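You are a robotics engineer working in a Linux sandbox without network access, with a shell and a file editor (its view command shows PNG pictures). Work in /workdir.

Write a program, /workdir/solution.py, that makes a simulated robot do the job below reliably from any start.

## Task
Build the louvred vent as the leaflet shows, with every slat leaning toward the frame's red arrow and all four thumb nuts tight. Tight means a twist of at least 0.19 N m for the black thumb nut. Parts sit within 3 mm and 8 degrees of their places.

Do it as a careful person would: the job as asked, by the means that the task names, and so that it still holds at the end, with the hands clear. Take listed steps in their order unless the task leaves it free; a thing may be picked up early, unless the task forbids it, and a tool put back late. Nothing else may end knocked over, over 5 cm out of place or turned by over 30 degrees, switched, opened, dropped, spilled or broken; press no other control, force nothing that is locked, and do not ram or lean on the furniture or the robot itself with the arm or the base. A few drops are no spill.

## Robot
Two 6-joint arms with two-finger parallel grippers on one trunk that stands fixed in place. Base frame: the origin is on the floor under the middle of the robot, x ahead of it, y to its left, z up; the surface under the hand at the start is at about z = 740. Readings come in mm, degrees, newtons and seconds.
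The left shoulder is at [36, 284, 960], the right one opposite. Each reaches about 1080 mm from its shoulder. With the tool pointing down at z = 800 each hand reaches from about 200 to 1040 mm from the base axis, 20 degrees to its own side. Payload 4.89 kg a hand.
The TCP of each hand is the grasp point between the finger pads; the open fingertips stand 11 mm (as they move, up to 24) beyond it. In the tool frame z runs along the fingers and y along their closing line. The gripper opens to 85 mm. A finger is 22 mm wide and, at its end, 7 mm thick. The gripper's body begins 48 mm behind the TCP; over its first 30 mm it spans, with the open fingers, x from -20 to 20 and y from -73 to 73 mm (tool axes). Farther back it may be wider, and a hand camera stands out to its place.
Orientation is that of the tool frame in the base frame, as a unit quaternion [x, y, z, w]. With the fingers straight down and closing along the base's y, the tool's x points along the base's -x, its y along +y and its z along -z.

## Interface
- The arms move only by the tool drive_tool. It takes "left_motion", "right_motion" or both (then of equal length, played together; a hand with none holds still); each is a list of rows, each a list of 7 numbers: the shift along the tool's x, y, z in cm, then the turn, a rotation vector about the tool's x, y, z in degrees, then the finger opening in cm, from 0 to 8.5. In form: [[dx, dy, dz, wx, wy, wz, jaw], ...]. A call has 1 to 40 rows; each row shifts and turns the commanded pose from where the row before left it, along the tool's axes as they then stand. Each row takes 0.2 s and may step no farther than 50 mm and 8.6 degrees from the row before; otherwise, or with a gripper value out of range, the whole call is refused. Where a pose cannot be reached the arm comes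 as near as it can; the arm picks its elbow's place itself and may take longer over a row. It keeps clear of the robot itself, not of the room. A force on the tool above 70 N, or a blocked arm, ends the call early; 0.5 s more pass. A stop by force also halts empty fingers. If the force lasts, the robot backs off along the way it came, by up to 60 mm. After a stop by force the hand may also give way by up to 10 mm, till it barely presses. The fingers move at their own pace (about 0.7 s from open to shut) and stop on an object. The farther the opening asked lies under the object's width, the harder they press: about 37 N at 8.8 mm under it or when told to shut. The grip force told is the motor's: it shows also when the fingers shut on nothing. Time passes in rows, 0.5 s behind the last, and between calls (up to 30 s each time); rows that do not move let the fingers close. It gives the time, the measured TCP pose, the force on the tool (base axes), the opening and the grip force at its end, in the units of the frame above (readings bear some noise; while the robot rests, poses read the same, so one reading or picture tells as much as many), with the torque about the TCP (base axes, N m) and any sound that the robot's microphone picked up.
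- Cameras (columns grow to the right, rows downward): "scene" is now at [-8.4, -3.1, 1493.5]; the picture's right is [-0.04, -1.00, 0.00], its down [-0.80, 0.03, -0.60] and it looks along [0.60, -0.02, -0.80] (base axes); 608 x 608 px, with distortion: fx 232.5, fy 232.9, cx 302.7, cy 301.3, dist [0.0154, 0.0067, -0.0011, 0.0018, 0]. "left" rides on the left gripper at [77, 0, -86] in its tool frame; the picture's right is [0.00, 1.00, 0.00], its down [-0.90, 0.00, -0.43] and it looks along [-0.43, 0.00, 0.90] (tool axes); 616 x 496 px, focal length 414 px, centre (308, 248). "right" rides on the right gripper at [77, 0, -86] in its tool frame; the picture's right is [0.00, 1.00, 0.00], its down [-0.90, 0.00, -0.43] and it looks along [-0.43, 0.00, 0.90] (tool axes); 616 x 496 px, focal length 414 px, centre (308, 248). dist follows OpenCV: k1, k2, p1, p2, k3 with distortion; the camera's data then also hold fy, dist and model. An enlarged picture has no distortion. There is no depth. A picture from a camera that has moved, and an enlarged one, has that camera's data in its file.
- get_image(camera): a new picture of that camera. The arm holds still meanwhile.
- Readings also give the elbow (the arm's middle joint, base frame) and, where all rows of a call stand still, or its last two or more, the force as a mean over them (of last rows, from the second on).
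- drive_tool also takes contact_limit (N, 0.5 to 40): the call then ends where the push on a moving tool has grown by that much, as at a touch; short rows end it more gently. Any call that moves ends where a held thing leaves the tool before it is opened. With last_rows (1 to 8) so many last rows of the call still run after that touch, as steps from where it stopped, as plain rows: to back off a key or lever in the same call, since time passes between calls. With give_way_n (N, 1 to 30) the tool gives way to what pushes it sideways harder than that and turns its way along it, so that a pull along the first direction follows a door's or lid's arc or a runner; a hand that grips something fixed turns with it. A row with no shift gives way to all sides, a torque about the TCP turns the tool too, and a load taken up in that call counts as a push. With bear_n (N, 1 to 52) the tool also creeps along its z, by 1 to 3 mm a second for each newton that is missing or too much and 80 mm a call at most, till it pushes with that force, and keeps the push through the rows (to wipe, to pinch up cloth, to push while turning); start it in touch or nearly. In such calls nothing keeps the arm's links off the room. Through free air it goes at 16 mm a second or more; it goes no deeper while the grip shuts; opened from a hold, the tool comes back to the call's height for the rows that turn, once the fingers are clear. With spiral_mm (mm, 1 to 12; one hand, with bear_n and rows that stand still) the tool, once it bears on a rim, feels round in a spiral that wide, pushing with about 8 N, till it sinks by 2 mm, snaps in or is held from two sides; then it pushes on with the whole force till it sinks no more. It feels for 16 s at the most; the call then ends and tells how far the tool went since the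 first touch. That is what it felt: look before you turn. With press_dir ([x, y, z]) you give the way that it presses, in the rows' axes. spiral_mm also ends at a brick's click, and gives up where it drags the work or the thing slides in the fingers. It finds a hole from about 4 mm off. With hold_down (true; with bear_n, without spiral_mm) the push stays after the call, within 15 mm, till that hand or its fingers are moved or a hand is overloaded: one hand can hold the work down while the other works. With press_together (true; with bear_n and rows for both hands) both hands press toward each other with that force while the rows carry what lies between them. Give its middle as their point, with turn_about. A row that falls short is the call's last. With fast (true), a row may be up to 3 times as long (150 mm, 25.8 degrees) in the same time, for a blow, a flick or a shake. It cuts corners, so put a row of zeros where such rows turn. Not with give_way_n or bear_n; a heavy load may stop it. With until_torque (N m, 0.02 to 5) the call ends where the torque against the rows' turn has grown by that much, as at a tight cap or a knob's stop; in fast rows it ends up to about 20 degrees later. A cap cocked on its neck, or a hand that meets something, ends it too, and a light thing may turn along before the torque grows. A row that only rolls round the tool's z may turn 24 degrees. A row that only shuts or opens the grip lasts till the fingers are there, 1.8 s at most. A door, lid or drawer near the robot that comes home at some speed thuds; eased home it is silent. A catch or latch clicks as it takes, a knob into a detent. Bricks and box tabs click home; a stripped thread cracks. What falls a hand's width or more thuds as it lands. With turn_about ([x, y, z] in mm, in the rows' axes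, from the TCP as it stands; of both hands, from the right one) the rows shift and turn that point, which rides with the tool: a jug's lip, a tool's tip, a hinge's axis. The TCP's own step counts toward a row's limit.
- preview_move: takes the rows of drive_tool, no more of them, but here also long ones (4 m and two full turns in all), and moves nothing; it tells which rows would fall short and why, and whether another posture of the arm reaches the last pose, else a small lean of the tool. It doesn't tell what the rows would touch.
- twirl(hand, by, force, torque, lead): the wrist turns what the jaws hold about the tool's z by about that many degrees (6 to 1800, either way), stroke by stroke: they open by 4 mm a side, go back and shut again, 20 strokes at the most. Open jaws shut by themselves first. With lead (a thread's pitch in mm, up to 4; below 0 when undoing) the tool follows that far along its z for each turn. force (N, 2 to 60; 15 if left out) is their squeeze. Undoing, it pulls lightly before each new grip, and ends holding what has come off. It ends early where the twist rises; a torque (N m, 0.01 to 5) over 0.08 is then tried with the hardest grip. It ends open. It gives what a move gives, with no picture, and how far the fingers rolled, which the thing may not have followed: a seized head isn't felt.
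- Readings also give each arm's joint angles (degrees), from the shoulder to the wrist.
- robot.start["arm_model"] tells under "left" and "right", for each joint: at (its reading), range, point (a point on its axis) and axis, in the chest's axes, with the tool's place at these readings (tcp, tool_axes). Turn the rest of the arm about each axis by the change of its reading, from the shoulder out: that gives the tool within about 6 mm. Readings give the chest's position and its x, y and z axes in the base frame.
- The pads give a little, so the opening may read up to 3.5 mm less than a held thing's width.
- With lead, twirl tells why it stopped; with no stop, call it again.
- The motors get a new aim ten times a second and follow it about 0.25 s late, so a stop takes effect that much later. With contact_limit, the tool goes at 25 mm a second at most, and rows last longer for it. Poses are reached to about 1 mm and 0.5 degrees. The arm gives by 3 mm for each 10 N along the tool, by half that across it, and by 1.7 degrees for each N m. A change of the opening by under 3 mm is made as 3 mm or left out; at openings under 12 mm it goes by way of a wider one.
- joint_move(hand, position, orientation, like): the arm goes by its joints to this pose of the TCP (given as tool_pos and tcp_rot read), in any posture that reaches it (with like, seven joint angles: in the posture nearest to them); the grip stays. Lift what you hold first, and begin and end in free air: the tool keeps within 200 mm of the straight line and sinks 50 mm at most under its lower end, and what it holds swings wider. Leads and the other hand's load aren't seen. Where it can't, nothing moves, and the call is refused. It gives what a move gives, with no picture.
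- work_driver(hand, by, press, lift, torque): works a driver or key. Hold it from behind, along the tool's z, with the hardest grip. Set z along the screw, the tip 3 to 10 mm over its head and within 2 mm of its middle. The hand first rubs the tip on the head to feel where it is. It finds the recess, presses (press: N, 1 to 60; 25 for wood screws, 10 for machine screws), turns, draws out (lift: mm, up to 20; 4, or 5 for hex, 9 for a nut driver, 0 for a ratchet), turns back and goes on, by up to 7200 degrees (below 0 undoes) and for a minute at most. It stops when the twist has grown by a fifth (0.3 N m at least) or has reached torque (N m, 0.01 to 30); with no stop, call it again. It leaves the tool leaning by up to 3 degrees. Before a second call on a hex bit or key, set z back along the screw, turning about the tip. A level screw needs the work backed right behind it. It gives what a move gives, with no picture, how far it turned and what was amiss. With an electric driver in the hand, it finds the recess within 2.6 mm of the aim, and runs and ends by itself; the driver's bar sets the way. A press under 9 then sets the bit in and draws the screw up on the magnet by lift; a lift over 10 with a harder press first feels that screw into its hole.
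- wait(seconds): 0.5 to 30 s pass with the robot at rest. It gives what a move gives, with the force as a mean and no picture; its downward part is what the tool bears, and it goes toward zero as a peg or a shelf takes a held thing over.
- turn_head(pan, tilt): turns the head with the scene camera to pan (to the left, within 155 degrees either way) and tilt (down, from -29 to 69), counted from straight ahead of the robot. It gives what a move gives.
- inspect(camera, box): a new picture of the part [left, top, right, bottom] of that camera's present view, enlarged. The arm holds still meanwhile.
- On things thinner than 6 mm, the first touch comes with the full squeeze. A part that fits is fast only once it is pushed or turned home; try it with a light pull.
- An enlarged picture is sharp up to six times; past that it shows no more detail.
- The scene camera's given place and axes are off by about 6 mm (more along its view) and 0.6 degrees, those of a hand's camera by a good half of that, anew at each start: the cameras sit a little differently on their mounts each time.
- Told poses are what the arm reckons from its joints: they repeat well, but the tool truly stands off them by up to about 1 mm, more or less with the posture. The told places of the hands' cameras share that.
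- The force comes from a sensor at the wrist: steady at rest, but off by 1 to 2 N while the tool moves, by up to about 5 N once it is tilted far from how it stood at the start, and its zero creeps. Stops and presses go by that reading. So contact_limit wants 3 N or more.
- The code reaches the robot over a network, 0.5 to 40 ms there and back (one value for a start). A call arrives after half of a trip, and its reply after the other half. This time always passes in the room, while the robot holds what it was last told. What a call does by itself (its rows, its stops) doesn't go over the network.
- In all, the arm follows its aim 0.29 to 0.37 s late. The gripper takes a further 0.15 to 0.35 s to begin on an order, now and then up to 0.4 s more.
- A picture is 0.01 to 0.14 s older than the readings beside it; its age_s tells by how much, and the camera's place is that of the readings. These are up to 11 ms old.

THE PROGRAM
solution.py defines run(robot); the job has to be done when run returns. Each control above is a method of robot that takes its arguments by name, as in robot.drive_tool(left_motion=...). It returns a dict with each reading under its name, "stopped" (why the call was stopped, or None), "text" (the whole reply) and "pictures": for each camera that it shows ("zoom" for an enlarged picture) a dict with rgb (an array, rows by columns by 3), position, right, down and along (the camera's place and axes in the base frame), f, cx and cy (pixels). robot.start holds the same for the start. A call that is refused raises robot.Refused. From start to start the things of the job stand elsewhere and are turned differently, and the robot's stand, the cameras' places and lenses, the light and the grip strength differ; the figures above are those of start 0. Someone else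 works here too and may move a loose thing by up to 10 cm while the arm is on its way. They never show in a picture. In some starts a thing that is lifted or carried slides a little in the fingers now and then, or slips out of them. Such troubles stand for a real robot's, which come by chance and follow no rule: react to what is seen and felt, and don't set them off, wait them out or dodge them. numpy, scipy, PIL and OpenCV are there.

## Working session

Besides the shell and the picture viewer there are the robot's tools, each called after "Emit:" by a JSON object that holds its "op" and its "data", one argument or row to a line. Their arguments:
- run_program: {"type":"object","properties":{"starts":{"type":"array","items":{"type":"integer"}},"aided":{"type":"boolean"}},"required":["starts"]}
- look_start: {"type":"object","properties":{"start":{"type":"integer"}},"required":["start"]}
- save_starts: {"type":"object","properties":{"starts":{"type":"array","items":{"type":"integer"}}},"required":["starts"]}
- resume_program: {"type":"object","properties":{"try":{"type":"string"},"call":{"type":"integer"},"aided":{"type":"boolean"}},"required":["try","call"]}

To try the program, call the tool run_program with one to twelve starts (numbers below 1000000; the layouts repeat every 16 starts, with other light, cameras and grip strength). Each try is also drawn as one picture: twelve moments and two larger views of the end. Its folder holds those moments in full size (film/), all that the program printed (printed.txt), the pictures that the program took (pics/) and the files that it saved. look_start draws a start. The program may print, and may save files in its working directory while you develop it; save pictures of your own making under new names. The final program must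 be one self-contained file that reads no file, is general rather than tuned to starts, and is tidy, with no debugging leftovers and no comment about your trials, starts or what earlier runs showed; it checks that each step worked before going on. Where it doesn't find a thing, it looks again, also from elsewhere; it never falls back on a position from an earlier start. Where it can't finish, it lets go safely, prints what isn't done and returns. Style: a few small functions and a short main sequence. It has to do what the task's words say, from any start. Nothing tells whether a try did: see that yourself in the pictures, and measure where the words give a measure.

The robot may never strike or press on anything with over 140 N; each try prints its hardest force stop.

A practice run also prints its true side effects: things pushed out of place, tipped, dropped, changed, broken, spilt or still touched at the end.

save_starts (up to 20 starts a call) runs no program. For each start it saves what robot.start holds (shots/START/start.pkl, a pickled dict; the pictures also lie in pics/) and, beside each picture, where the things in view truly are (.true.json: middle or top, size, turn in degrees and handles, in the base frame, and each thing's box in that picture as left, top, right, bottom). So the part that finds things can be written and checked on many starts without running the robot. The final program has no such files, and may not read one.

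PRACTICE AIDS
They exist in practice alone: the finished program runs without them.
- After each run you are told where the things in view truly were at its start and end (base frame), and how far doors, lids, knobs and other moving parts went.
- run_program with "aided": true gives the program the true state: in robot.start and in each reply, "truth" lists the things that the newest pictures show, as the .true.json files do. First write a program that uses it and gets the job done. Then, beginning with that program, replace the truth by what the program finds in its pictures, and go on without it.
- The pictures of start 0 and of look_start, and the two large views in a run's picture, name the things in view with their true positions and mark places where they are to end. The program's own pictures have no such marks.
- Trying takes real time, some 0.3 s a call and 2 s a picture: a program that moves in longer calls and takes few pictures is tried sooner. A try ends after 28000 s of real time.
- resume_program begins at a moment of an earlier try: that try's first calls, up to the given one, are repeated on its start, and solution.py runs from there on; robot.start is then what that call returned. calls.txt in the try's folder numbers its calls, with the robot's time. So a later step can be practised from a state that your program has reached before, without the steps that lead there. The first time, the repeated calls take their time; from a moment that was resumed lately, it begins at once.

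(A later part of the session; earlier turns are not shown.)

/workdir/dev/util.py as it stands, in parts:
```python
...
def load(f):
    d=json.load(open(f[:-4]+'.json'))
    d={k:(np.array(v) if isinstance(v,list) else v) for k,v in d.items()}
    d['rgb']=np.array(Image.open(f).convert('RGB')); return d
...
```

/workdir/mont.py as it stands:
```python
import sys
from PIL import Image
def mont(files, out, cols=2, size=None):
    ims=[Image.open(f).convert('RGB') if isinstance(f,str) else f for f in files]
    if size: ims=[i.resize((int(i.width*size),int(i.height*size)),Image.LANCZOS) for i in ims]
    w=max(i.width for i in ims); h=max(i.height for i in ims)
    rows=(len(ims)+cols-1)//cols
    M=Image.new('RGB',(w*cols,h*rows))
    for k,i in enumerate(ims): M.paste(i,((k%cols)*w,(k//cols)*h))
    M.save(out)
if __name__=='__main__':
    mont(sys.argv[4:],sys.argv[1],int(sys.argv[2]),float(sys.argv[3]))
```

```bash
cd /workdir; cat runs/005_start0/out.txt; grep -h ^T runs/00[67]*/out.txt | tr '\n' ' '
```

```text
T0 5124.7
[ 640.1 -160.   899.7]
0 1 [ 0.  -1.1 -1.1 -1.1 -1.1 -1.1 -2.  -2.  -2.  -2.  -2.  -2.9 -2.9 -2.9 -2.9 -2.9] 0.19999999999998863
0 -1 [-2.9 -2.9 -2.9 -2.9 -2.9 -2.3 -2.4 -2.4 -2.3 -1.2 -1.2 -1.2 -1.1 -1.2 -0.4 -0.4] 0.2999999999999545
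1 1 [0.2 0.2 0.2 1.2 1.2 1.2 1.1 1.2 2.1 2.  2.  2.  2.  3.2 3.1 3.1] 0.6000000000000227
1 -1 [ 3.1  3.1  3.1  2.   2.   2.   2.   2.   0.8  0.8  0.8  0.8  0.8 -0.1 -0.3 -0.3] 0.6000000000000227
2 1 [ 0.   0.   0.  -0.8 -0.8 -0.8 -0.8 -0.8 -1.8 -1.8 -1.8 -1.8 -1.8 -2.9 -2.9 -2.8] 0.7000000000000455
2 -1 [-2.8 -2.8 -2.9 -2.8 -1.6 -1.6 -1.6 -1.6 -1.6 -0.7 -0.7 -0.7 -0.7 -0.7  0.2  0.2] 0.7000000000000455
T1 5200.1 85.1
3 1 [-0.11 -0.11  0.57  0.57  0.46  0.46  0.46  0.8   1.03  0.92  0.92  0.92] 0.7000000000000455
3 -1 [ 0.92  0.92  0.92  0.92  0.92  0.46  0.46  0.46  0.46  0.46 -0.11  0.  ] 0.6000000000000227
5 1 [0.   0.   0.   0.46 0.46 0.46 0.46 0.46 1.03 1.03 1.03 1.03] 0.7000000000000455
5 -1 [1.03 1.03 1.03 1.03 1.03 0.46 0.46 0.46 0.46 0.46 0.   0.  ] 0.7000000000000455
T2 5236.2 126.3
T3 5238.4
T4 5240.5
T5 5242.2
T6 5261.5grep: runs/00[67]*/out.txt: No such file or directory
```

```bash
cd /workdir; grep -h ^T runs/005*/out.txt | tr '\n' ' '; head -4 runs/005_start16/out.txt; python - <<'EOF'
import pickle,numpy as np
from mont import *
log=pickle.load(open('runs/004_start0/log.pkl','rb'))
g=[Image.fromarray(r['pictures'][h]['rgb'][::-1,::-1]).crop((150,60,470,440)) for t,h,r in log if t=='gripper']
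mont(g,'tmp/a.png',3,1.5)
g=[Image.fromarray(r['pictures'][h]['rgb']) for t,h,r in log if t=='jaw']
mont([g[0],g[2],g[3],g[5]],'tmp/b.png',2,.9)
print(log[0][2]['taken'],log[0][2]['text'])
EOF
```

```text
T0 5124.7 T1 5200.1 85.1 T2 5236.2 126.3 T3 5238.4 T4 5240.5 T5 5242.2 T6 5261.5 T0 5131.4 T1 5208.5 91.4 T2 5245.8 135.7 T3 5248.1 T4 5250.0 T5 5251.5 T6 5271.0 T0 5126.5 T1 5202.3 83.9 T2 5238.4 124.5 T3 5240.7 T4 5242.9 T5 5244.5 T6 5262.5 T0 5131.4
[ 639.9 -159.9  899.9]
0 1 [ 0.   0.  -0.9 -0.9 -1.  -1.  -1.  -2.  -2.1 -2.1 -2.1 -2.1 -3.  -3.  -3.  -3. ] 0.4000000000000057
0 -1 [-3.  -3.  -3.  -3.  -2.2 -2.5 -2.5 -2.5 -1.4 -1.4 -1.4 -1.4 -1.4 -0.4 -0.4 -0.4] 0.4000000000000057
 taken
```

View /workdir/tmp/a.png

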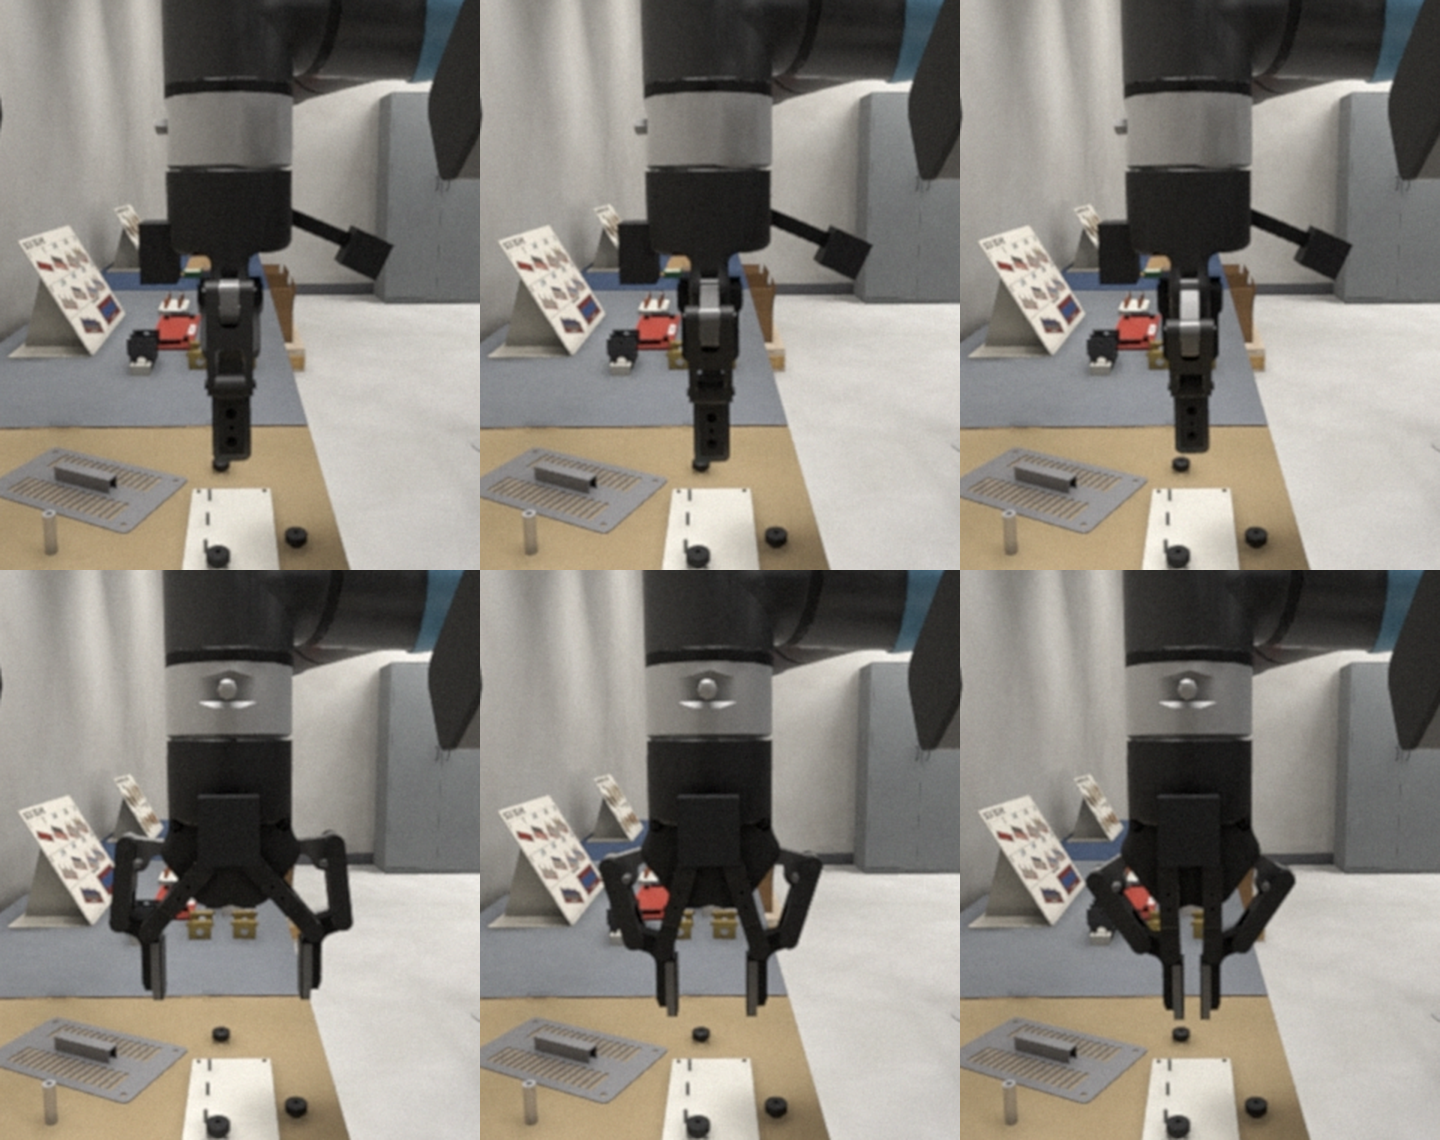

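View /workdir/tmp/b.png

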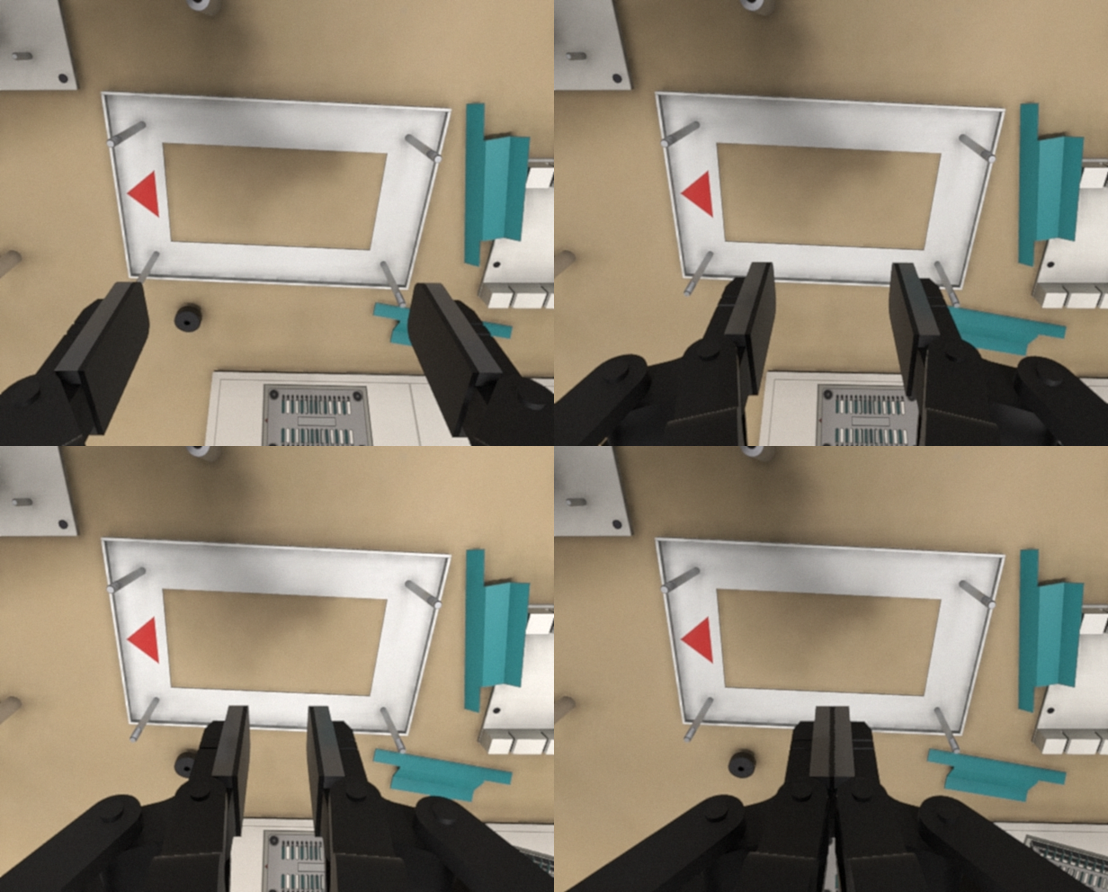

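```bash
cd /workdir
python - <<'EOF'
import pickle,numpy as np
from scipy.spatial.transform import Rotation as Rot
o=[];a=[]
for s in range(16):
    d=pickle.load(open(f'shots/{s}/start.pkl','rb'))
    for h in ('left','right'):
        p=d['pictures'][h]; m=d['arm_model'][h]; R=np.array(m['tool_axes']).T
        o.append(R.T@(p['position']-np.array(d[h+'_tool_pos']))); a.append(R.T@p['along'])
print(np.mean(o,0),np.std(o,0),np.mean(a,0),np.std(a,0),np.degrees(np.arcsin(np.mean(a,0)[0])))
EOF
cat > dev/lib1.py <<'EOF'
import numpy as np, cv2, pickle
from scipy.spatial.transform import Rotation
np.set_printoptions(precision=2, suppress=True, linewidth=170)
def shift(x=0,y=0,z=0):
    T=np.eye(4); T[:3,3]=x,y,z; return T
def turn(x=0,y=0,z=0):
    T=np.eye(4); T[:3,:3]=Rotation.from_rotvec([x,y,z],degrees=True).as_matrix(); return T
def rotvec(T): return Rotation.from_matrix(T[:3,:3]).as_rotvec(degrees=True)
inv=np.linalg.inv; norm=np.linalg.norm
DOWN=turn(y=180)
def tip(w): return np.sqrt(57.5**2-(w/2-5.7)**2)-33.2
def wrap(a): return (a+180)%360-180
def lean_yaw(T):
    ax=np.cross([0,0,-1.],T[:3,2]); s=norm(ax)
    lean=ax/max(s,1e-9)*np.degrees(np.arctan2(s,-T[2,2]))
    return lean, rotvec(turn(*-lean)@T@DOWN)[2]
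MOUNT=shift(77,0,-86)@turn(y=-25.56)@turn(z=90)
class Arm:
    def __init__(s,robot,side):
        s.robot=robot; s.side=side; s.sign=1 if side=='left' else -1; s.read(robot.start); s.jaw=min(85,s.width)
    def read(s,r):
        s.r=r; h=s.side
        s.pose=shift(*r[h+'_tool_pos']); s.pose[:3,:3]=Rotation.from_quat(r[h+'_tcp_rot']).as_matrix()
        s.force=np.array(r[h+'_force']); s.torque=np.array(r[h+'_wrist_torque']); s.width=r[h+'_grip_width']; s.q=np.array(r[h+'_joint angles']); s.gf=r[h+'_grasp_force']
        return r
    def posture(s,T):
        w=T[:3,3]-242*T[:3,2]-[60,420*s.sign,960]
        az=np.arctan2(w[1],w[0])+s.sign*np.arcsin(min(1,134/np.hypot(*w[:2])))
        n=np.array([-np.sin(az),np.cos(az),0]); a=np.cross(T[:3,2],n); bend=norm(a); a/=bend
        return norm(w+134*s.sign*n-100*a), np.degrees(np.arctan2(-T[:3,1]@a,-T[:3,0]@a)), np.degrees(az), bend
    def reaches(s,T):
        d,roll,az,bend=s.posture(T); return 200<d<808 and abs(roll)<168 and bend>.3
    def drive(s,rows,**k):
        return s.read(s.robot.drive_tool(**{s.side+'_motion':[[float(x) for x in r] for r in rows]},**k))
    def path(s,A,B,step):
        (l0,y0),(l1,y1)=lean_yaw(A),lean_yaw(B)
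        a,b=s.posture(A),s.posture(B); guess=b[1]+b[2]-a[1]-a[2]
        dy=guess+wrap(y1-y0-guess)
        n=int(np.ceil(max(1e-6,norm(B[:3,3]-A[:3,3])/step,(abs(dy)+norm(l1-l0))/8.4)))
        return [shift(*(A[:3,3]*(1-t)+B[:3,3]*t))@turn(*(l0+t*(l1-l0)))@turn(z=y0+t*dy)@DOWN for t in np.arange(1,n+1)/n]
    def move(s,*goals,step=40,jaw=None,**k):
        if jaw is not None: s.jaw=jaw
        P=[s.pose]
        for g in goals: P+=s.path(P[-1],g,step)
        rows=[[*(D[:3,3]/10),*rotvec(D),s.jaw/10] for D in (inv(a)@b for a,b in zip(P,P[1:]))]
        for i in range(0,len(rows),40):
            r=s.drive(rows[i:i+40],**k)
            if r['stopped']: break
        return r
    def settle(s,T):
        for i in range(3):
            d=T[:3,3]-s.pose[:3,3]; w=rotvec(T@inv(s.pose))
            d=np.round(d)*(abs(d)>.6); w=np.round(w*2)/2*(abs(w)>.33)
            if not d.any() and not w.any(): break
            R=s.pose[:3,:3].T; s.drive([[*(R@d/10),*(R@w),s.jaw/10]])
    def grip(s,jaw,n=1):
        s.jaw=jaw; return s.drive([[0,0,0,0,0,0,jaw/10]]*n)
    def pic(s): return s.robot.get_image(camera=s.side)['pictures'][s.side]
    def show(s,tag=''):
        extra={k:v for k,v in s.r.items() if not k.startswith(('left','right','chest','head','text','time','pict','stopped','truth'))}
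        print(tag,s.side[0],'p',s.pose[:3,3],'F',s.force,'T',s.torque,'w',s.width,'gf',s.gf,'t',s.r['time_s'],s.r['stopped'] or '',extra or '')
def scene_zoom(robot,pt,half=50):
    p=robot.start['pictures']['scene']; d=np.array(pt)-p['position']
    u=p['cx']+p['f']*(d@p['right'])/(d@p['along']); v=p['cy']+p['f']*(d@p['down'])/(d@p['along'])
    return robot.inspect(camera='scene',box=[int(u-half),int(v-half),int(u+half),int(v+half)])
EOF
cat dev/lib1.py > solution.py; cat >> solution.py <<'EOF'
def run(robot):
    L=Arm(robot,'left'); R=Arm(robot,'right')
    print(L.posture(L.pose),L.q,R.posture(R.pose),R.q)
    S=[t for t in robot.start['truth'] if t['name']=='louvre slat' and t['tilt']==66]
    t=min(S,key=lambda t:np.hypot(t['centre'][0]-60,t['centre'][1]-420)); print(t)
    P=shift(*t['centre'][:2],743.4)@turn(z=t['yaw'])@turn(y=66.4)@shift(-6,0,-20)
    # edge grip; slat -y points to the robot at the meeting
    gA=shift(6,30,20)@turn(y=-66.4)@turn(z=90)@DOWN@shift(z=3.4-tip(42))
    G=P@gA; print(L.posture(G))
    L.move(shift(z=60)@G,jaw=54); L.pic(); L.move(shift(z=4)@G); L.settle(shift(z=4)@G); L.show('above')
    L.move(shift(z=-5)@G,step=1,contact_limit=4); L.show('touch'); print(G[2,3],tip(54))
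    L.grip(0); L.show('shut'); L.pic()
    L.move(shift(z=100)@G,step=20); L.show('up'); L.pic()
    M=shift(620,0,860)@turn(z=-90)@turn(y=33)
    L.move(M@gA); L.settle(M@gA); L.show('meet')
    gB=shift(12,-10,30)@turn(z=90)@DOWN@shift(z=-tip(2))
    H=M@gB; print(R.posture(H))
    R.move(H@shift(z=-70),jaw=20); R.show('near'); R.pic()
    r=scene_zoom(robot,M[:3,3]); print([x for x in r['truth'] if x['centre'][2]>800],(M@[6,0,20,1]))
    R.move(H@shift(z=-15)); R.settle(H@shift(z=-15)); R.show('nearer')
    R.move(H,contact_limit=5); R.show('at'); print(H[:3,3]); R.pic(); scene_zoom(robot,M[:3,3])
    R.grip(0); R.show('shut'); L.read(R.r); L.show()
    L.grip(60); L.show('open'); L.move(L.pose@shift(z=-80)); L.show('back'); L.pic(); R.pic()
    R.move(shift(620,-50,880)@DOWN); R.show(); R.pic()
    r=scene_zoom(robot,[620,-50,860]); print([x for x in r['truth'] if x['centre'][2]>800],R.pose@inv(gB)@[6,0,20,1])
EOF
```

```text
[ 7.67977038e+01  4.56909375e-02 -8.62124159e+01] [0.66796736 0.7991438  0.23888565] [-4.30512325e-01  3.40889688e-04  9.02584845e-01] [0.00059494 0.0010995  0.00028498] -25.50007794534238
```

Emit:
{"op": "run_program", "data": {
  "starts": [0],
  "aided": true
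}}

```text
start 0: the program ran to its end; ended at 30 s after 29 calls; force stops 0; side effects: none; picture: runs/006_start0/film.png
truly, at the start (base frame, mm): vent frame middle [744.0, -106.0, 771.0], turned -93.0 degrees; slotted comb middle [536.0, 230.0, 750.0], turned -95.0 degrees; slotted comb middle [601.0, 220.0, 750.0], turned -92.0 degrees; louvre slat middle [621.0, 430.0, 744.0], turned 157.0 degrees; louvre slat middle [913.0, 299.0, 744.0], turned 3.0 degrees; louvre slat middle [775.0, 267.0, 769.0], turned 90.0 degrees; louvre slat middle [775.0, 223.0, 769.0], turned -90.0 degrees; louvre slat middle [775.0, 193.0, 769.0], turned -90.0 degrees; louvre slat middle [887.0, 60.0, 744.0], turned -12.0 degrees; louvre slat middle [542.0, -24.0, 744.0], turned -157.0 degrees; louvre slat middle [732.0, 73.0, 752.0], turned 102.0 degrees; spacer sleeve middle [555.0, -148.0, 763.0], turned -162.0 degrees; spacer sleeve middle [600.0, -148.0, 763.0], turned 129.0 degrees; spacer sleeve middle [521.0, -174.0, 763.0], turned 72.0 degrees; spacer sleeve middle [802.0, -346.0, 763.0], turned 9.0 degrees; finger guard middle [799.0, -493.0, 751.0], turned -26.0 degrees
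truly, at the end (base frame, mm): vent frame middle [744.0, -106.0, 771.0], turned -93.0 degrees; slotted comb middle [536.0, 230.0, 750.0], turned -95.0 degrees; slotted comb middle [601.0, 220.0, 750.0], turned -92.0 degrees; louvre slat middle [619.0, 432.0, 744.0], turned 157.0 degrees; louvre slat middle [913.0, 299.0, 744.0], turned 3.0 degrees; louvre slat middle [775.0, 267.0, 769.0], turned 90.0 degrees; louvre slat middle [775.0, 223.0, 769.0], turned -90.0 degrees; louvre slat middle [775.0, 193.0, 769.0], turned -90.0 degrees; louvre slat middle [887.0, 60.0, 744.0], turned -12.0 degrees; louvre slat middle [542.0, -24.0, 744.0], turned -157.0 degrees; louvre slat middle [732.0, 73.0, 752.0], turned 102.0 degrees; spacer sleeve middle [555.0, -148.0, 763.0], turned -162.0 degrees; spacer sleeve middle [600.0, -148.0, 763.0], turned 129.0 degrees; spacer sleeve middle [521.0, -174.0, 763.0], turned 72.0 degrees; spacer sleeve middle [802.0, -346.0, 763.0], turned 9.0 degrees; finger guard middle [799.0, -493.0, 751.0], turned -26.0 degrees
(np.float64(567.7902878371341), np.float64(9.901992159110163), np.float64(-9.901992159110165), np.float64(1.0)) [  9.9  13.9   0.   92.  106.   90.    9.9] (np.float64(530.440995911347), np.float64(3.490425053677755), np.float64(-3.4904320172761536), np.float64(0.9999999925868135)) [ -3.5   5.8   0.   99.1 105.   90.   -3.5]
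{'name': 'louvre slat', 'centre': [621.0, 430.0, 744.0], 'size': [14.0, 144.0, 40.0], 'yaw': 157.0, 'tilt': 66, 'foot_top_z': [729.0, 758.0]}
(np.float64(435.22641582966475), np.float64(-125.2759484980011), np.float64(12.275948498001076), np.float64(1.0000000000000002))
above l p [609.1 402.2 766.1] F [ 0.2 -0.1  0.6] T [0.02 0.04 0.04] w 54.4 gf 0.0 t 5.6  
touch l p [609.1 402.2 759.9] F [0.3 0.3 0.7] T [-0.03  0.06  0.02] w 54.4 gf 0.0 t 8.0 stopped in row 9 (left hand): the force on the tool changed by as much as was asked; the commanded pose now lies on the row's line, as far along as the tool got 
762.2270691990835 20.20936247513164
shut l p [611.  402.8 771.3] F [-1.   0.4  2.2] T [0.03 0.02 0.03] w 0.0 gf 30.1 t 10.9 stopped in row 1 (left hand): the held thing left the tool; the commanded pose is now the measured one 
up l p [609.8 402.4 861.6] F [-0.4 -0.1 -0.9] T [ 0.02 -0.04  0.  ] w 0.0 gf 29.5 t 12.6  
meet l p [650.2  -5.6 889.5] F [-0.5  1.7  3.7] T [ 0.09 -0.09  0.03] w 0.0 gf 29.8 t 18.6  
(np.float64(506.07339651585767), np.float64(-13.63817718894628), np.float64(11.501930440505257), np.float64(0.845672877830083))
near r p [609.6 -77.9 957.4] F [-0.7  0.2  0. ] T [ 0.08 -0.13 -0.03] w 19.6 gf 0.1 t 20.7  
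[] [620.   -15.92 873.51   1.  ]
nearer r p [610.  -48.1 911.6] F [-1.6  0.   0.3] T [ 0.06 -0.24 -0.11] w 19.6 gf 0.1 t 23.5  
at r p [610.4 -39.1 899.1] F [-1.5  0.3  0.5] T [ 0.   -0.25 -0.09] w 19.6 gf 0.0 t 24.8  
[610.   -39.53 898.84]
shut r p [610.4 -39.3 898.9] F [-1.8 -0.2  0.7] T [ 0.04 -0.27 -0.12] w 0.0 gf 29.7 t 26.1  
 l p [650.2  -5.5 889.5] F [-0.8  1.7  3. ] T [ 0.04 -0.11  0.04] w 0.0 gf 30.1 t 26.1  
open l p [650.2  -5.6 889.5] F [-0.7  1.7  3.6] T [ 0.1  -0.11  0.04] w 59.7 gf 0.0 t 27.6  
back l p [650.6  38.6 955.9] F [-0.9  2.   3.2] T [ 0.03 -0.13  0.06] w 59.7 gf 0.2 t 28.7  
 r p [619.8 -50.6 880.5] F [-1.7 -0.6 -0.4] T [ 0.09 -0.22  0.03] w 0.0 gf 29.6 t 30.3  
[] [629.86 -44.65 846.4    1.  ]
```

```bash
cd /workdir; cat runs/006_start0/calls.txt | head -12; F=($(ls runs/006_start0/pics/*.png | grep -v 000_)); echo ${F[@]}; python mont.py tmp/a.png 3 .7 ${F[0]} ${F[1]} ${F[6]}
```

```text
1 3.7 s drive_tool
2 3.7 s get_image
3 4.8 s drive_tool
4 5.6 s drive_tool
5 8.0 s drive_tool
6 10.9 s drive_tool
7 10.9 s get_image
8 12.6 s drive_tool
9 12.6 s get_image
10 16.9 s drive_tool
11 17.8 s drive_tool
12 18.6 s drive_tool
runs/006_start0/pics/002_left.png runs/006_start0/pics/009_left.png runs/006_start0/pics/011_left.png runs/006_start0/pics/017_right.png runs/006_start0/pics/018_zoom.png runs/006_start0/pics/024_right.png runs/006_start0/pics/025_zoom.png runs/006_start0/pics/030_left.png runs/006_start0/pics/031_right.png runs/006_start0/pics/033_right.png runs/006_start0/pics/034_zoom.png
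```

View /workdir/tmp/a.png

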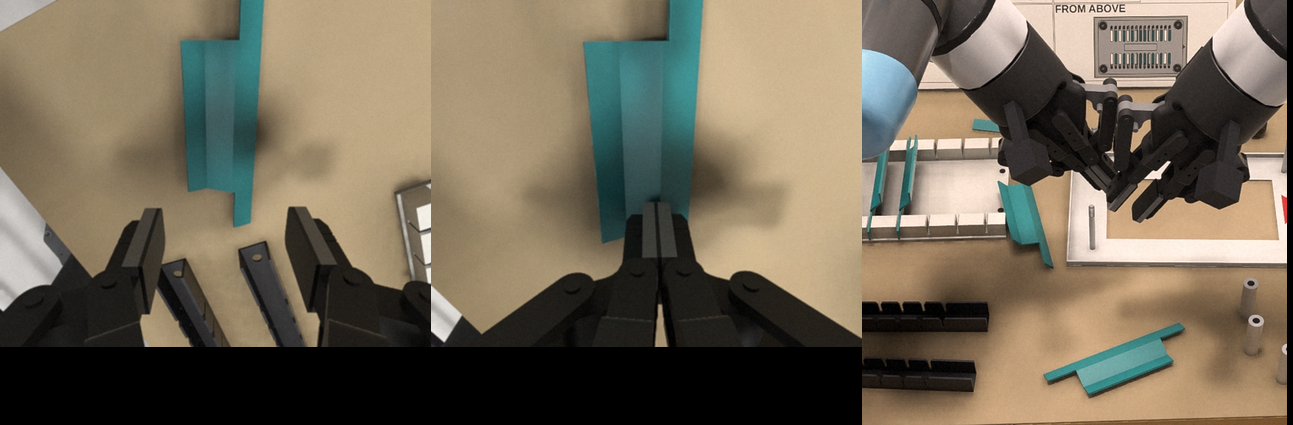

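```bash
cd /workdir; sed -i 's/25\.56/25.5/; s/shift(77,0,-86)/shift(76.8,0,-86.2)/' dev/lib1.py; cat dev/lib1.py > solution.py; cat >> solution.py <<'EOF'
def run(robot):
    L=Arm(robot,'left'); R=Arm(robot,'right')
    truth=robot.start['truth']
    gA=shift(6,25,20)@turn(y=-66.4)@turn(z=90)@DOWN@shift(z=3.4-tip(42))
    for mode,dz,jaws in [('h',-.2,[44,40,36,0]),('h',-.2,[0]),('h',.8,[0]),('h',-1.2,[36]),('b',0,[36]),('b',0,[0])]:
        S=[t for t in truth if t['name']=='louvre slat' and t['centre'][2]<750]
        t=min(S,key=lambda t:np.hypot(t['centre'][0]-621,t['centre'][1]-430)); print('==',mode,dz,jaws,t['centre'],t['yaw'],t['tilt'])
        P=shift(*t['centre'][:2],743.4)@turn(z=t['yaw'])@turn(y=66.4)@shift(-6,0,-20)
        G=shift(z=dz)@P@gA
        L.move(shift(z=60)@G,shift(z=4)@G,jaw=50); L.settle(shift(z=4)@G); L.settle(G); L.show('at')
        for j in jaws:
            if mode=='h': L.grip(j)
            else:
                L.drive([[0,0,0,0,0,0,5]]*2,bear_n=3); L.show('bear'); L.jaw=j; L.drive([[0,0,0,0,0,0,j/10]]*5,bear_n=3)
            L.show('shut')
        L.move(shift(z=10)@L.pose,step=5); L.read(robot.wait(seconds=15)); L.show('up'); 
        r=robot.inspect(camera='left',box=[158,180,458,420])
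        L.move(shift(z=1)@G,step=5); L.grip(55); L.move(shift(z=60)@G)
        truth=robot.get_image(camera='left')['truth']
EOF
```

```text
(no output)
```

Emit:
{"op": "run_program", "data": {
  "starts": [0],
  "aided": true
}}

```text
start 0: the program ran to its end; ended at 167 s after 75 calls; force stops 0; side effects: none; picture: runs/007_start0/film.png
truly, at the start (base frame, mm): vent frame middle [744.0, -106.0, 771.0], turned -93.0 degrees; slotted comb middle [536.0, 230.0, 750.0], turned -95.0 degrees; slotted comb middle [601.0, 220.0, 750.0], turned -92.0 degrees; louvre slat middle [621.0, 430.0, 744.0], turned 157.0 degrees; louvre slat middle [913.0, 299.0, 744.0], turned 3.0 degrees; louvre slat middle [775.0, 267.0, 769.0], turned 90.0 degrees; louvre slat middle [775.0, 223.0, 769.0], turned -90.0 degrees; louvre slat middle [775.0, 193.0, 769.0], turned -90.0 degrees; louvre slat middle [887.0, 60.0, 744.0], turned -12.0 degrees; louvre slat middle [542.0, -24.0, 744.0], turned -157.0 degrees; louvre slat middle [732.0, 73.0, 752.0], turned 102.0 degrees; spacer sleeve middle [555.0, -148.0, 763.0], turned -162.0 degrees; spacer sleeve middle [600.0, -148.0, 763.0], turned 129.0 degrees; spacer sleeve middle [521.0, -174.0, 763.0], turned 72.0 degrees; spacer sleeve middle [802.0, -346.0, 763.0], turned 9.0 degrees; finger guard middle [799.0, -493.0, 751.0], turned -26.0 degrees
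truly, at the end (base frame, mm): vent frame middle [744.0, -106.0, 771.0], turned -93.0 degrees; slotted comb middle [536.0, 230.0, 750.0], turned -95.0 degrees; slotted comb middle [601.0, 220.0, 750.0], turned -92.0 degrees; louvre slat middle [754.0, 382.0, 744.0], turned 112.0 degrees; louvre slat middle [913.0, 299.0, 744.0], turned 3.0 degrees; louvre slat middle [775.0, 267.0, 769.0], turned 90.0 degrees; louvre slat middle [775.0, 223.0, 769.0], turned -90.0 degrees; louvre slat middle [775.0, 193.0, 769.0], turned -90.0 degrees; louvre slat middle [887.0, 60.0, 744.0], turned -12.0 degrees; louvre slat middle [542.0, -24.0, 744.0], turned -157.0 degrees; louvre slat middle [732.0, 73.0, 752.0], turned 102.0 degrees; spacer sleeve middle [555.0, -148.0, 763.0], turned -162.0 degrees; spacer sleeve middle [600.0, -148.0, 763.0], turned 129.0 degrees; spacer sleeve middle [521.0, -174.0, 763.0], turned 72.0 degrees; spacer sleeve middle [802.0, -346.0, 763.0], turned 9.0 degrees; finger guard middle [799.0, -493.0, 751.0], turned -26.0 degrees
== h -0.2 [44, 40, 36, 0] [621.0, 430.0, 744.0] 157.0 66
at l p [611.2 407.  762.4] F [ 0.  -0.1  0.3] T [0.03 0.02 0.03] w 50.3 gf 0.1 t 5.6  
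shut l p [611.2 407.  762.5] F [0.2 0.1 0.2] T [0.   0.04 0.03] w 44.4 gf 0.1 t 6.9  
shut l p [611.1 407.2 763.2] F [-0.1  0.2  2.6] T [ 0.02 -0.03  0.02] w 41.1 gf 2.8 t 8.1  
shut l p [610.9 407.5 764.4] F [-2.4  0.4  5.9] T [-0.01 -0.13  0.03] w 38.8 gf 7.7 t 9.2  
shut l p [610.8 408.  769.6] F [-6.   2.5 18.7] T [-0.06 -0.21  0.02] w 31.3 gf 34.2 t 10.7  
up l p [611.2 407.  772.1] F [ 0.1  0.1 -0.4] T [-0.02  0.01  0.01] w 0.0 gf 29.5 t 27.2  
== h -0.2 [0] [648.0, 418.0, 744.0] 161.0 66
at l p [640.2 394.2 761.6] F [0.1 0.1 0.4] T [0.   0.02 0.02] w 49.6 gf 0.0 t 33.4  
shut l p [640.2 394.9 769.5] F [-3.6  1.2 17.8] T [-0.04 -0.31  0.01] w 31.3 gf 34.4 t 35.3  
up l p [639.6 394.6 770.8] F [-0.2 -0.1 -0.1] T [ 0.02 -0.01  0.01] w 0.0 gf 29.5 t 51.9  
== h 0.8 [0] [683.0, 410.0, 744.0] 175.0 66
at l p [680.4 384.8 763. ] F [ 0.2  0.  -0.1] T [0.01 0.04 0.02] w 50.0 gf 0.1 t 59.3  
shut l p [681.2 385.3 771. ] F [-6.   0.3 17.6] T [-0.01 -0.27  0.03] w 29.2 gf 36.8 t 61.4  
up l p [680.7 385.5 772.1] F [ 0.1  0.2 -0.4] T [-0.01  0.03  0.02] w 0.0 gf 29.6 t 77.9  
== h -1.2 [36] [748.0, 385.0, 745.0] 118.0 76
at l p [726.  372.8 763.8] F [-1.8 -3.5 20. ] T [-0.76 -0.08 -0.01] w 52.0 gf 5.5 t 87.4  
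shut l p [725.7 373.5 762.1] F [ 0.8 -3.2 17.2] T [-0.36  0.    0.06] w 42.0 gf 19.6 t 88.7  
up l p [724.3 374.4 764.2] F [-0.2  0.1 -0.7] T [-0.02  0.    0.01] w 42.0 gf 19.2 t 105.2  
== b 0 [36] [747.0, 385.0, 744.0] 118.0 66
at l p [724.6 373.8 762.3] F [-0.1  0.2  0.5] T [-0.03  0.01  0.02] w 50.0 gf 0.0 t 111.5  
bear l p [724.5 374.  760.8] F [-0.3  0.2  1.8] T [-0.05 -0.01  0.02] w 50.0 gf 0.2 t 112.5  
shut l p [725.2 374.6 765.3] F [-2.   3.   4.3] T [-0.02 -0.03 -0.17] w 38.4 gf 6.1 t 114.7  
up l p [724.6 373.9 772.5] F [-0.7  0.7 -0.5] T [-0.04 -0.05  0.  ] w 36.0 gf 0.3 t 131.1  
== b 0 [0] [749.0, 383.0, 744.0] 115.0 66
at l p [726.3 372.3 763.6] F [ 0.3 -0.4 10. ] T [-0.3  -0.06  0.03] w 50.3 gf 1.8 t 140.4  
bear l p [726.  372.8 764. ] F [0.7 1.3 5.3] T [-0.16 -0.04  0.05] w 50.0 gf 0.8 t 141.5  
shut l p [725.2 376.6 781. ] F [-9.6 12.2 18. ] T [ 0.04 -0.15 -0.71] w 10.9 gf 34.1 t 144.4  
up l p [725.8 373.8 788.3] F [-2.5  3.3 11.8] T [-0.07  0.   -0.27] w 4.8 gf 19.3 t 161.0
```

```bash
cd /workdir; head -12 runs/007_start0/printed.txt | cut -c1-200;  F=($(ls runs/007_start0/pics/*zoom.png)); python mont.py tmp/a.png 3 .6 ${F[@]}
```

```text
== h -0.2 [44, 40, 36, 0] [621.0, 430.0, 744.0] 157.0 66
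at l p [611.2 407.  762.4] F [ 0.  -0.1  0.3] T [0.03 0.02 0.03] w 50.3 gf 0.1 t 5.6  
shut l p [611.2 407.  762.5] F [0.2 0.1 0.2] T [0.   0.04 0.03] w 44.4 gf 0.1 t 6.9  
shut l p [611.1 407.2 763.2] F [-0.1  0.2  2.6] T [ 0.02 -0.03  0.02] w 41.1 gf 2.8 t 8.1  
shut l p [610.9 407.5 764.4] F [-2.4  0.4  5.9] T [-0.01 -0.13  0.03] w 38.8 gf 7.7 t 9.2  
shut l p [610.8 408.  769.6] F [-6.   2.5 18.7] T [-0.06 -0.21  0.02] w 31.3 gf 34.2 t 10.7  
up l p [611.2 407.  772.1] F [ 0.1  0.1 -0.4] T [-0.02  0.01  0.01] w 0.0 gf 29.5 t 27.2  
== h -0.2 [0] [648.0, 418.0, 744.0] 161.0 66
at l p [640.2 394.2 761.6] F [0.1 0.1 0.4] T [0.   0.02 0.02] w 49.6 gf 0.0 t 33.4  
shut l p [640.2 394.9 769.5] F [-3.6  1.2 17.8] T [-0.04 -0.31  0.01] w 31.3 gf 34.4 t 35.3  
up l p [639.6 394.6 770.8] F [-0.2 -0.1 -0.1] T [ 0.02 -0.01  0.01] w 0.0 gf 29.5 t 51.9  
== h 0.8 [0] [683.0, 410.0, 744.0] 175.0 66
```

View /workdir/tmp/a.png

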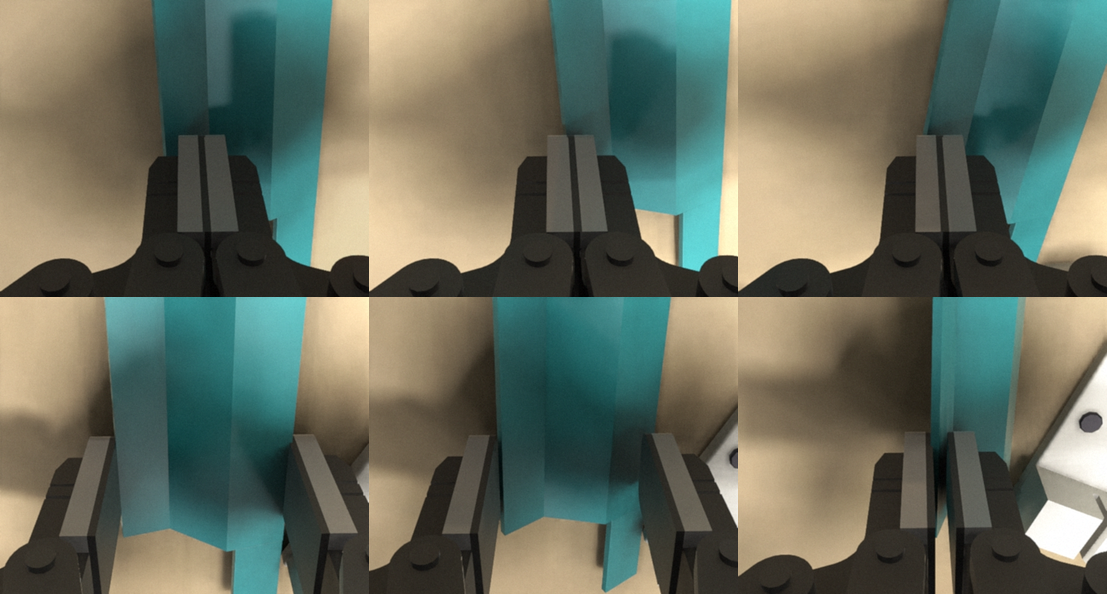

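```bash
cd /workdir; cat dev/lib1.py > solution.py; cat >> solution.py <<'EOF'
def run(robot):
    L=Arm(robot,'left'); R=Arm(robot,'right')
    truth=robot.start['truth']
    def st(): return f"[z{L.pose[2,3]:.1f} F{L.force[2]:.1f} w{L.width} g{L.gf}]"
    for dz,roll,jaws in [(-1.5,0,[41]),(-3,0,[41]),(-6,0,[41]),(-1.5,2,[41]),(-3,2,[41]),(-6,2,[41]),(-3,5,[41]),(-3,2,[38]),(-6,1,[41,38])]:
        gA=shift(6,25,20)@turn(y=-66.4)@shift(-22,0,-3.4)@turn(y=-roll)@shift(22,0,0)@turn(z=90)@DOWN@shift(z=-tip(43.5))
        S=[t for t in truth if t['name']=='louvre slat' and t['centre'][2]<750]
        t=min(S,key=lambda t:np.hypot(t['centre'][0]-621,t['centre'][1]-430)); o=['==',dz,roll,jaws,t['centre'],t['yaw']]
        P=shift(*t['centre'][:2],743.4)@turn(z=t['yaw'])@turn(y=66.4)@shift(-6,0,-20)
        G=P@gA
        L.move(shift(z=60)@G,shift(z=3)@G,jaw=49); L.settle(shift(z=3)@G); L.move(shift(z=dz)@G); o.append(st())
        for j in jaws:
            L.grip(j); o.append(st())
        L.move(shift(z=20)@G,step=5); o.append(st()); L.read(robot.wait(seconds=10)); o.append(st())
        r=robot.inspect(camera='left',box=[158,180,458,420])
        t=min(r['truth'],key=lambda t:np.hypot(t['centre'][0]-621,t['centre'][1]-430))
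        print(*o,t['centre'][2],t['tilt'])
        L.move(shift(z=1)@G,step=5); L.grip(55); L.move(shift(z=60)@G)
        truth=robot.get_image(camera='left')['truth']
EOF
```

```text
(no output)
```

Emit:
{"op": "run_program", "data": {
  "starts": [0],
  "aided": true
}}

```text
start 0: the program ran to its end; ended at 178 s after 94 calls; force stops 0; side effects: none; picture: runs/008_start0/film.png
truly, at the start (base frame, mm): vent frame middle [744.0, -106.0, 771.0], turned -93.0 degrees; slotted comb middle [536.0, 230.0, 750.0], turned -95.0 degrees; slotted comb middle [601.0, 220.0, 750.0], turned -92.0 degrees; louvre slat middle [621.0, 430.0, 744.0], turned 157.0 degrees; louvre slat middle [913.0, 299.0, 744.0], turned 3.0 degrees; louvre slat middle [775.0, 267.0, 769.0], turned 90.0 degrees; louvre slat middle [775.0, 223.0, 769.0], turned -90.0 degrees; louvre slat middle [775.0, 193.0, 769.0], turned -90.0 degrees; louvre slat middle [887.0, 60.0, 744.0], turned -12.0 degrees; louvre slat middle [542.0, -24.0, 744.0], turned -157.0 degrees; louvre slat middle [732.0, 73.0, 752.0], turned 102.0 degrees; spacer sleeve middle [555.0, -148.0, 763.0], turned -162.0 degrees; spacer sleeve middle [600.0, -148.0, 763.0], turned 129.0 degrees; spacer sleeve middle [521.0, -174.0, 763.0], turned 72.0 degrees; spacer sleeve middle [802.0, -346.0, 763.0], turned 9.0 degrees; finger guard middle [799.0, -493.0, 751.0], turned -26.0 degrees
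truly, at the end (base frame, mm): vent frame middle [744.0, -106.0, 771.0], turned -93.0 degrees; slotted comb middle [536.0, 230.0, 750.0], turned -95.0 degrees; slotted comb middle [601.0, 220.0, 750.0], turned -92.0 degrees; louvre slat middle [632.0, 427.0, 744.0], turned 161.0 degrees; louvre slat middle [913.0, 299.0, 744.0], turned 3.0 degrees; louvre slat middle [775.0, 267.0, 769.0], turned 90.0 degrees; louvre slat middle [775.0, 223.0, 769.0], turned -90.0 degrees; louvre slat middle [775.0, 193.0, 769.0], turned -90.0 degrees; louvre slat middle [887.0, 60.0, 744.0], turned -12.0 degrees; louvre slat middle [542.0, -24.0, 744.0], turned -157.0 degrees; louvre slat middle [732.0, 73.0, 752.0], turned 102.0 degrees; spacer sleeve middle [555.0, -148.0, 763.0], turned -162.0 degrees; spacer sleeve middle [600.0, -148.0, 763.0], turned 129.0 degrees; spacer sleeve middle [521.0, -174.0, 763.0], turned 72.0 degrees; spacer sleeve middle [802.0, -346.0, 763.0], turned 9.0 degrees; finger guard middle [799.0, -493.0, 751.0], turned -26.0 degrees
== -1.5 0 [41] [621.0, 430.0, 744.0] 157.0 [z761.0 F0.9 w49.1 g0.1] [z763.1 F7.1 w41.1 g4.9] [z776.7 F-0.3 w39.3 g0.1] [z776.7 F-0.2 w39.3 g0.0] 744.0 66
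== -3 0 [41] [622.0, 429.0, 744.0] 158.0 [z760.7 F5.7 w49.6 g0.1] [z762.3 F8.8 w41.7 g5.8] [z774.9 F0.0 w39.6 g0.2] [z775.1 F-0.4 w39.6 g0.1] 744.0 66
== -6 0 [41] [623.0, 428.0, 744.0] 158.0 [z760.8 F11.2 w49.6 g2.0] [z763.1 F4.4 w41.1 g5.0] [z780.4 F-0.5 w39.6 g0.0] [z780.3 F-0.5 w39.6 g0.0] 744.0 66
== -1.5 2 [41] [625.0, 428.0, 744.0] 159.0 [z761.9 F0.7 w48.8 g0.1] [z763.2 F2.9 w41.7 g3.2] [z780.6 F-0.3 w40.8 g0.0] [z780.7 F-0.4 w40.8 g0.2] 744.0 66
== -3 2 [41] [626.0, 427.0, 744.0] 159.0 [z761.9 F3.6 w48.8 g0.1] [z762.5 F5.7 w42.0 g3.4] [z780.1 F-0.1 w40.8 g0.1] [z780.2 F-0.4 w40.8 g0.1] 744.0 66
== -6 2 [41] [627.0, 427.0, 744.0] 160.0 [z761.0 F9.3 w49.6 g1.9] [z762.2 F10.8 w42.0 g4.9] [z775.8 F-0.7 w40.8 g0.0] [z775.7 F-0.2 w40.8 g0.1] 744.0 66
== -3 5 [41] [628.0, 428.0, 744.0] 161.0 [z763.1 F4.7 w49.1 g0.6] [z763.9 F6.0 w42.0 g3.2] [z775.5 F-0.1 w41.1 g0.1] [z775.6 F-0.4 w41.1 g0.0] 744.0 66
== -3 2 [38] [628.0, 428.0, 744.0] 161.0 [z761.8 F4.5 w49.6 g0.6] [z763.8 F9.0 w41.1 g9.6] [z778.1 F-0.4 w38.1 g0.0] [z778.4 F-0.3 w38.1 g0.1] 744.0 66
== -6 1 [41, 38] [630.0, 427.0, 744.0] 161.0 [z760.6 F8.6 w50.0 g2.0] [z761.9 F13.3 w42.0 g4.1] [z762.1 F12.1 w42.0 g12.7] [z775.9 F-0.3 w28.4 g0.1] [z776.3 F-0.2 w38.4 g0.1] 744.0 66
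```

```bash
cd /workdir; cat dev/lib1.py > solution.py; cat >> solution.py <<'EOF'
def run(robot):
    L=Arm(robot,'left'); R=Arm(robot,'right')
    truth=robot.start['truth']
    def st(tag):
        print(tag,f"[z{L.pose[2,3]:.1f} F{L.force[2]:.1f} w{L.width} g{L.gf}]",L.r['stopped'],L.r['text'][:60].split('time_s')[0])
        robot.inspect(camera='right',box=[308-66,248-50,308+66,248+56])
    S=[t for t in truth if t['name']=='louvre slat' and t['centre'][2]<750]
    t=min(S,key=lambda t:np.hypot(t['centre'][0]-447,t['centre'][1]-146))
    P=shift(*t['centre'][:2],743.4)@turn(z=t['yaw'])@turn(y=66.4)@shift(-6,0,-20)
    gA=shift(6,33,20)@turn(y=-66.4)@shift(-22,0,-3.4)@turn(y=-0)@shift(22,0,0)@turn(z=-90)@DOWN@shift(z=-tip(42))
    G=P@gA
    if not L.reaches(G): G=G@turn(z=180)
    c=(P@[6,44,20,1])[:3]
    C=shift(*c)@turn(z=t['yaw']-90)@DOWN@turn(y=-80)@turn(z=90)@shift(z=-220)
    V=C@inv(MOUNT); print(V)
    R.move(shift(z=150)@V,V)
    L.move(shift(z=60)@G,shift(z=3)@G,jaw=49); L.settle(shift(z=3)@G); st('above')
    L.move(shift(z=-4)@G); st('press')
    L.grip(40); st('grip')
    for i in range(3):
        L.drive([[0,0,-.2,0,0,0,4.0]]); st('lift')
EOF
```

```text
(no output)
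```

Emit:
{"op": "run_program", "data": {
  "starts": [2],
  "aided": true
}}

```text
start 2: the program ran to its end; ended at 13 s after 13 calls; force stops 0; side effects: vent blade is still touched; picture: runs/009_start2/film.png
truly, at the start (base frame, mm): vent frame middle [675.0, -76.0, 771.0], turned -102.0 degrees; slotted comb middle [513.0, 237.0, 750.0], turned -84.0 degrees; slotted comb middle [594.0, 213.0, 750.0], turned -94.0 degrees; louvre slat middle [725.0, 327.0, 769.0], turned 90.0 degrees; louvre slat middle [707.0, 297.0, 769.0], turned 90.0 degrees; louvre slat middle [725.0, 410.0, 744.0], turned -89.0 degrees; louvre slat middle [725.0, 223.0, 769.0], turned -90.0 degrees; louvre slat middle [725.0, 193.0, 769.0], turned -90.0 degrees; louvre slat middle [447.0, 146.0, 744.0], turned -176.0 degrees; louvre slat middle [725.0, 133.0, 769.0], turned -90.0 degrees; louvre slat middle [725.0, 103.0, 769.0], turned -90.0 degrees; spacer sleeve middle [458.0, -333.0, 763.0], turned -98.0 degrees; spacer sleeve middle [572.0, -505.0, 763.0], turned -179.0 degrees; spacer sleeve middle [468.0, -165.0, 763.0], turned -66.0 degrees; spacer sleeve middle [664.0, -245.0, 763.0], turned 166.0 degrees; finger guard middle [801.0, -421.0, 751.0], turned -167.0 degrees
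truly, at the end (base frame, mm): vent frame middle [675.0, -76.0, 771.0], turned -102.0 degrees; slotted comb middle [513.0, 237.0, 750.0], turned -84.0 degrees; slotted comb middle [594.0, 213.0, 750.0], turned -94.0 degrees; louvre slat middle [725.0, 327.0, 769.0], turned 90.0 degrees; louvre slat middle [707.0, 297.0, 769.0], turned 90.0 degrees; louvre slat middle [725.0, 410.0, 744.0], turned -89.0 degrees; louvre slat middle [725.0, 223.0, 769.0], turned -90.0 degrees; louvre slat middle [725.0, 193.0, 769.0], turned -90.0 degrees; louvre slat middle [448.0, 147.0, 744.0], turned -176.0 degrees; louvre slat middle [725.0, 133.0, 769.0], turned -90.0 degrees; louvre slat middle [725.0, 103.0, 769.0], turned -90.0 degrees; spacer sleeve middle [468.0, -165.0, 763.0], turned -66.0 degrees; finger guard middle [801.0, -421.0, 751.0], turned -167.0 degrees; black thumb nut middle [505.0, -69.0, 748.0], turned 65.0 degrees
[[  0.04  -1.    -0.06 457.18]
 [ -0.58  -0.07   0.81   0.47]
 [ -0.81  -0.    -0.58 794.07]
 [  0.     0.     0.     1.  ]]
above [z765.6 F0.4 w49.2 g0.1] None 
press [z760.3 F6.1 w49.9 g1.7] None 
grip [z761.9 F8.8 w42.0 g6.2] None 
lift [z762.0 F5.7 w42.0 g6.3] None 
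lift [z763.4 F2.9 w41.3 g4.0] None 
lift [z764.3 F0.4 w40.1 g1.0] None
```

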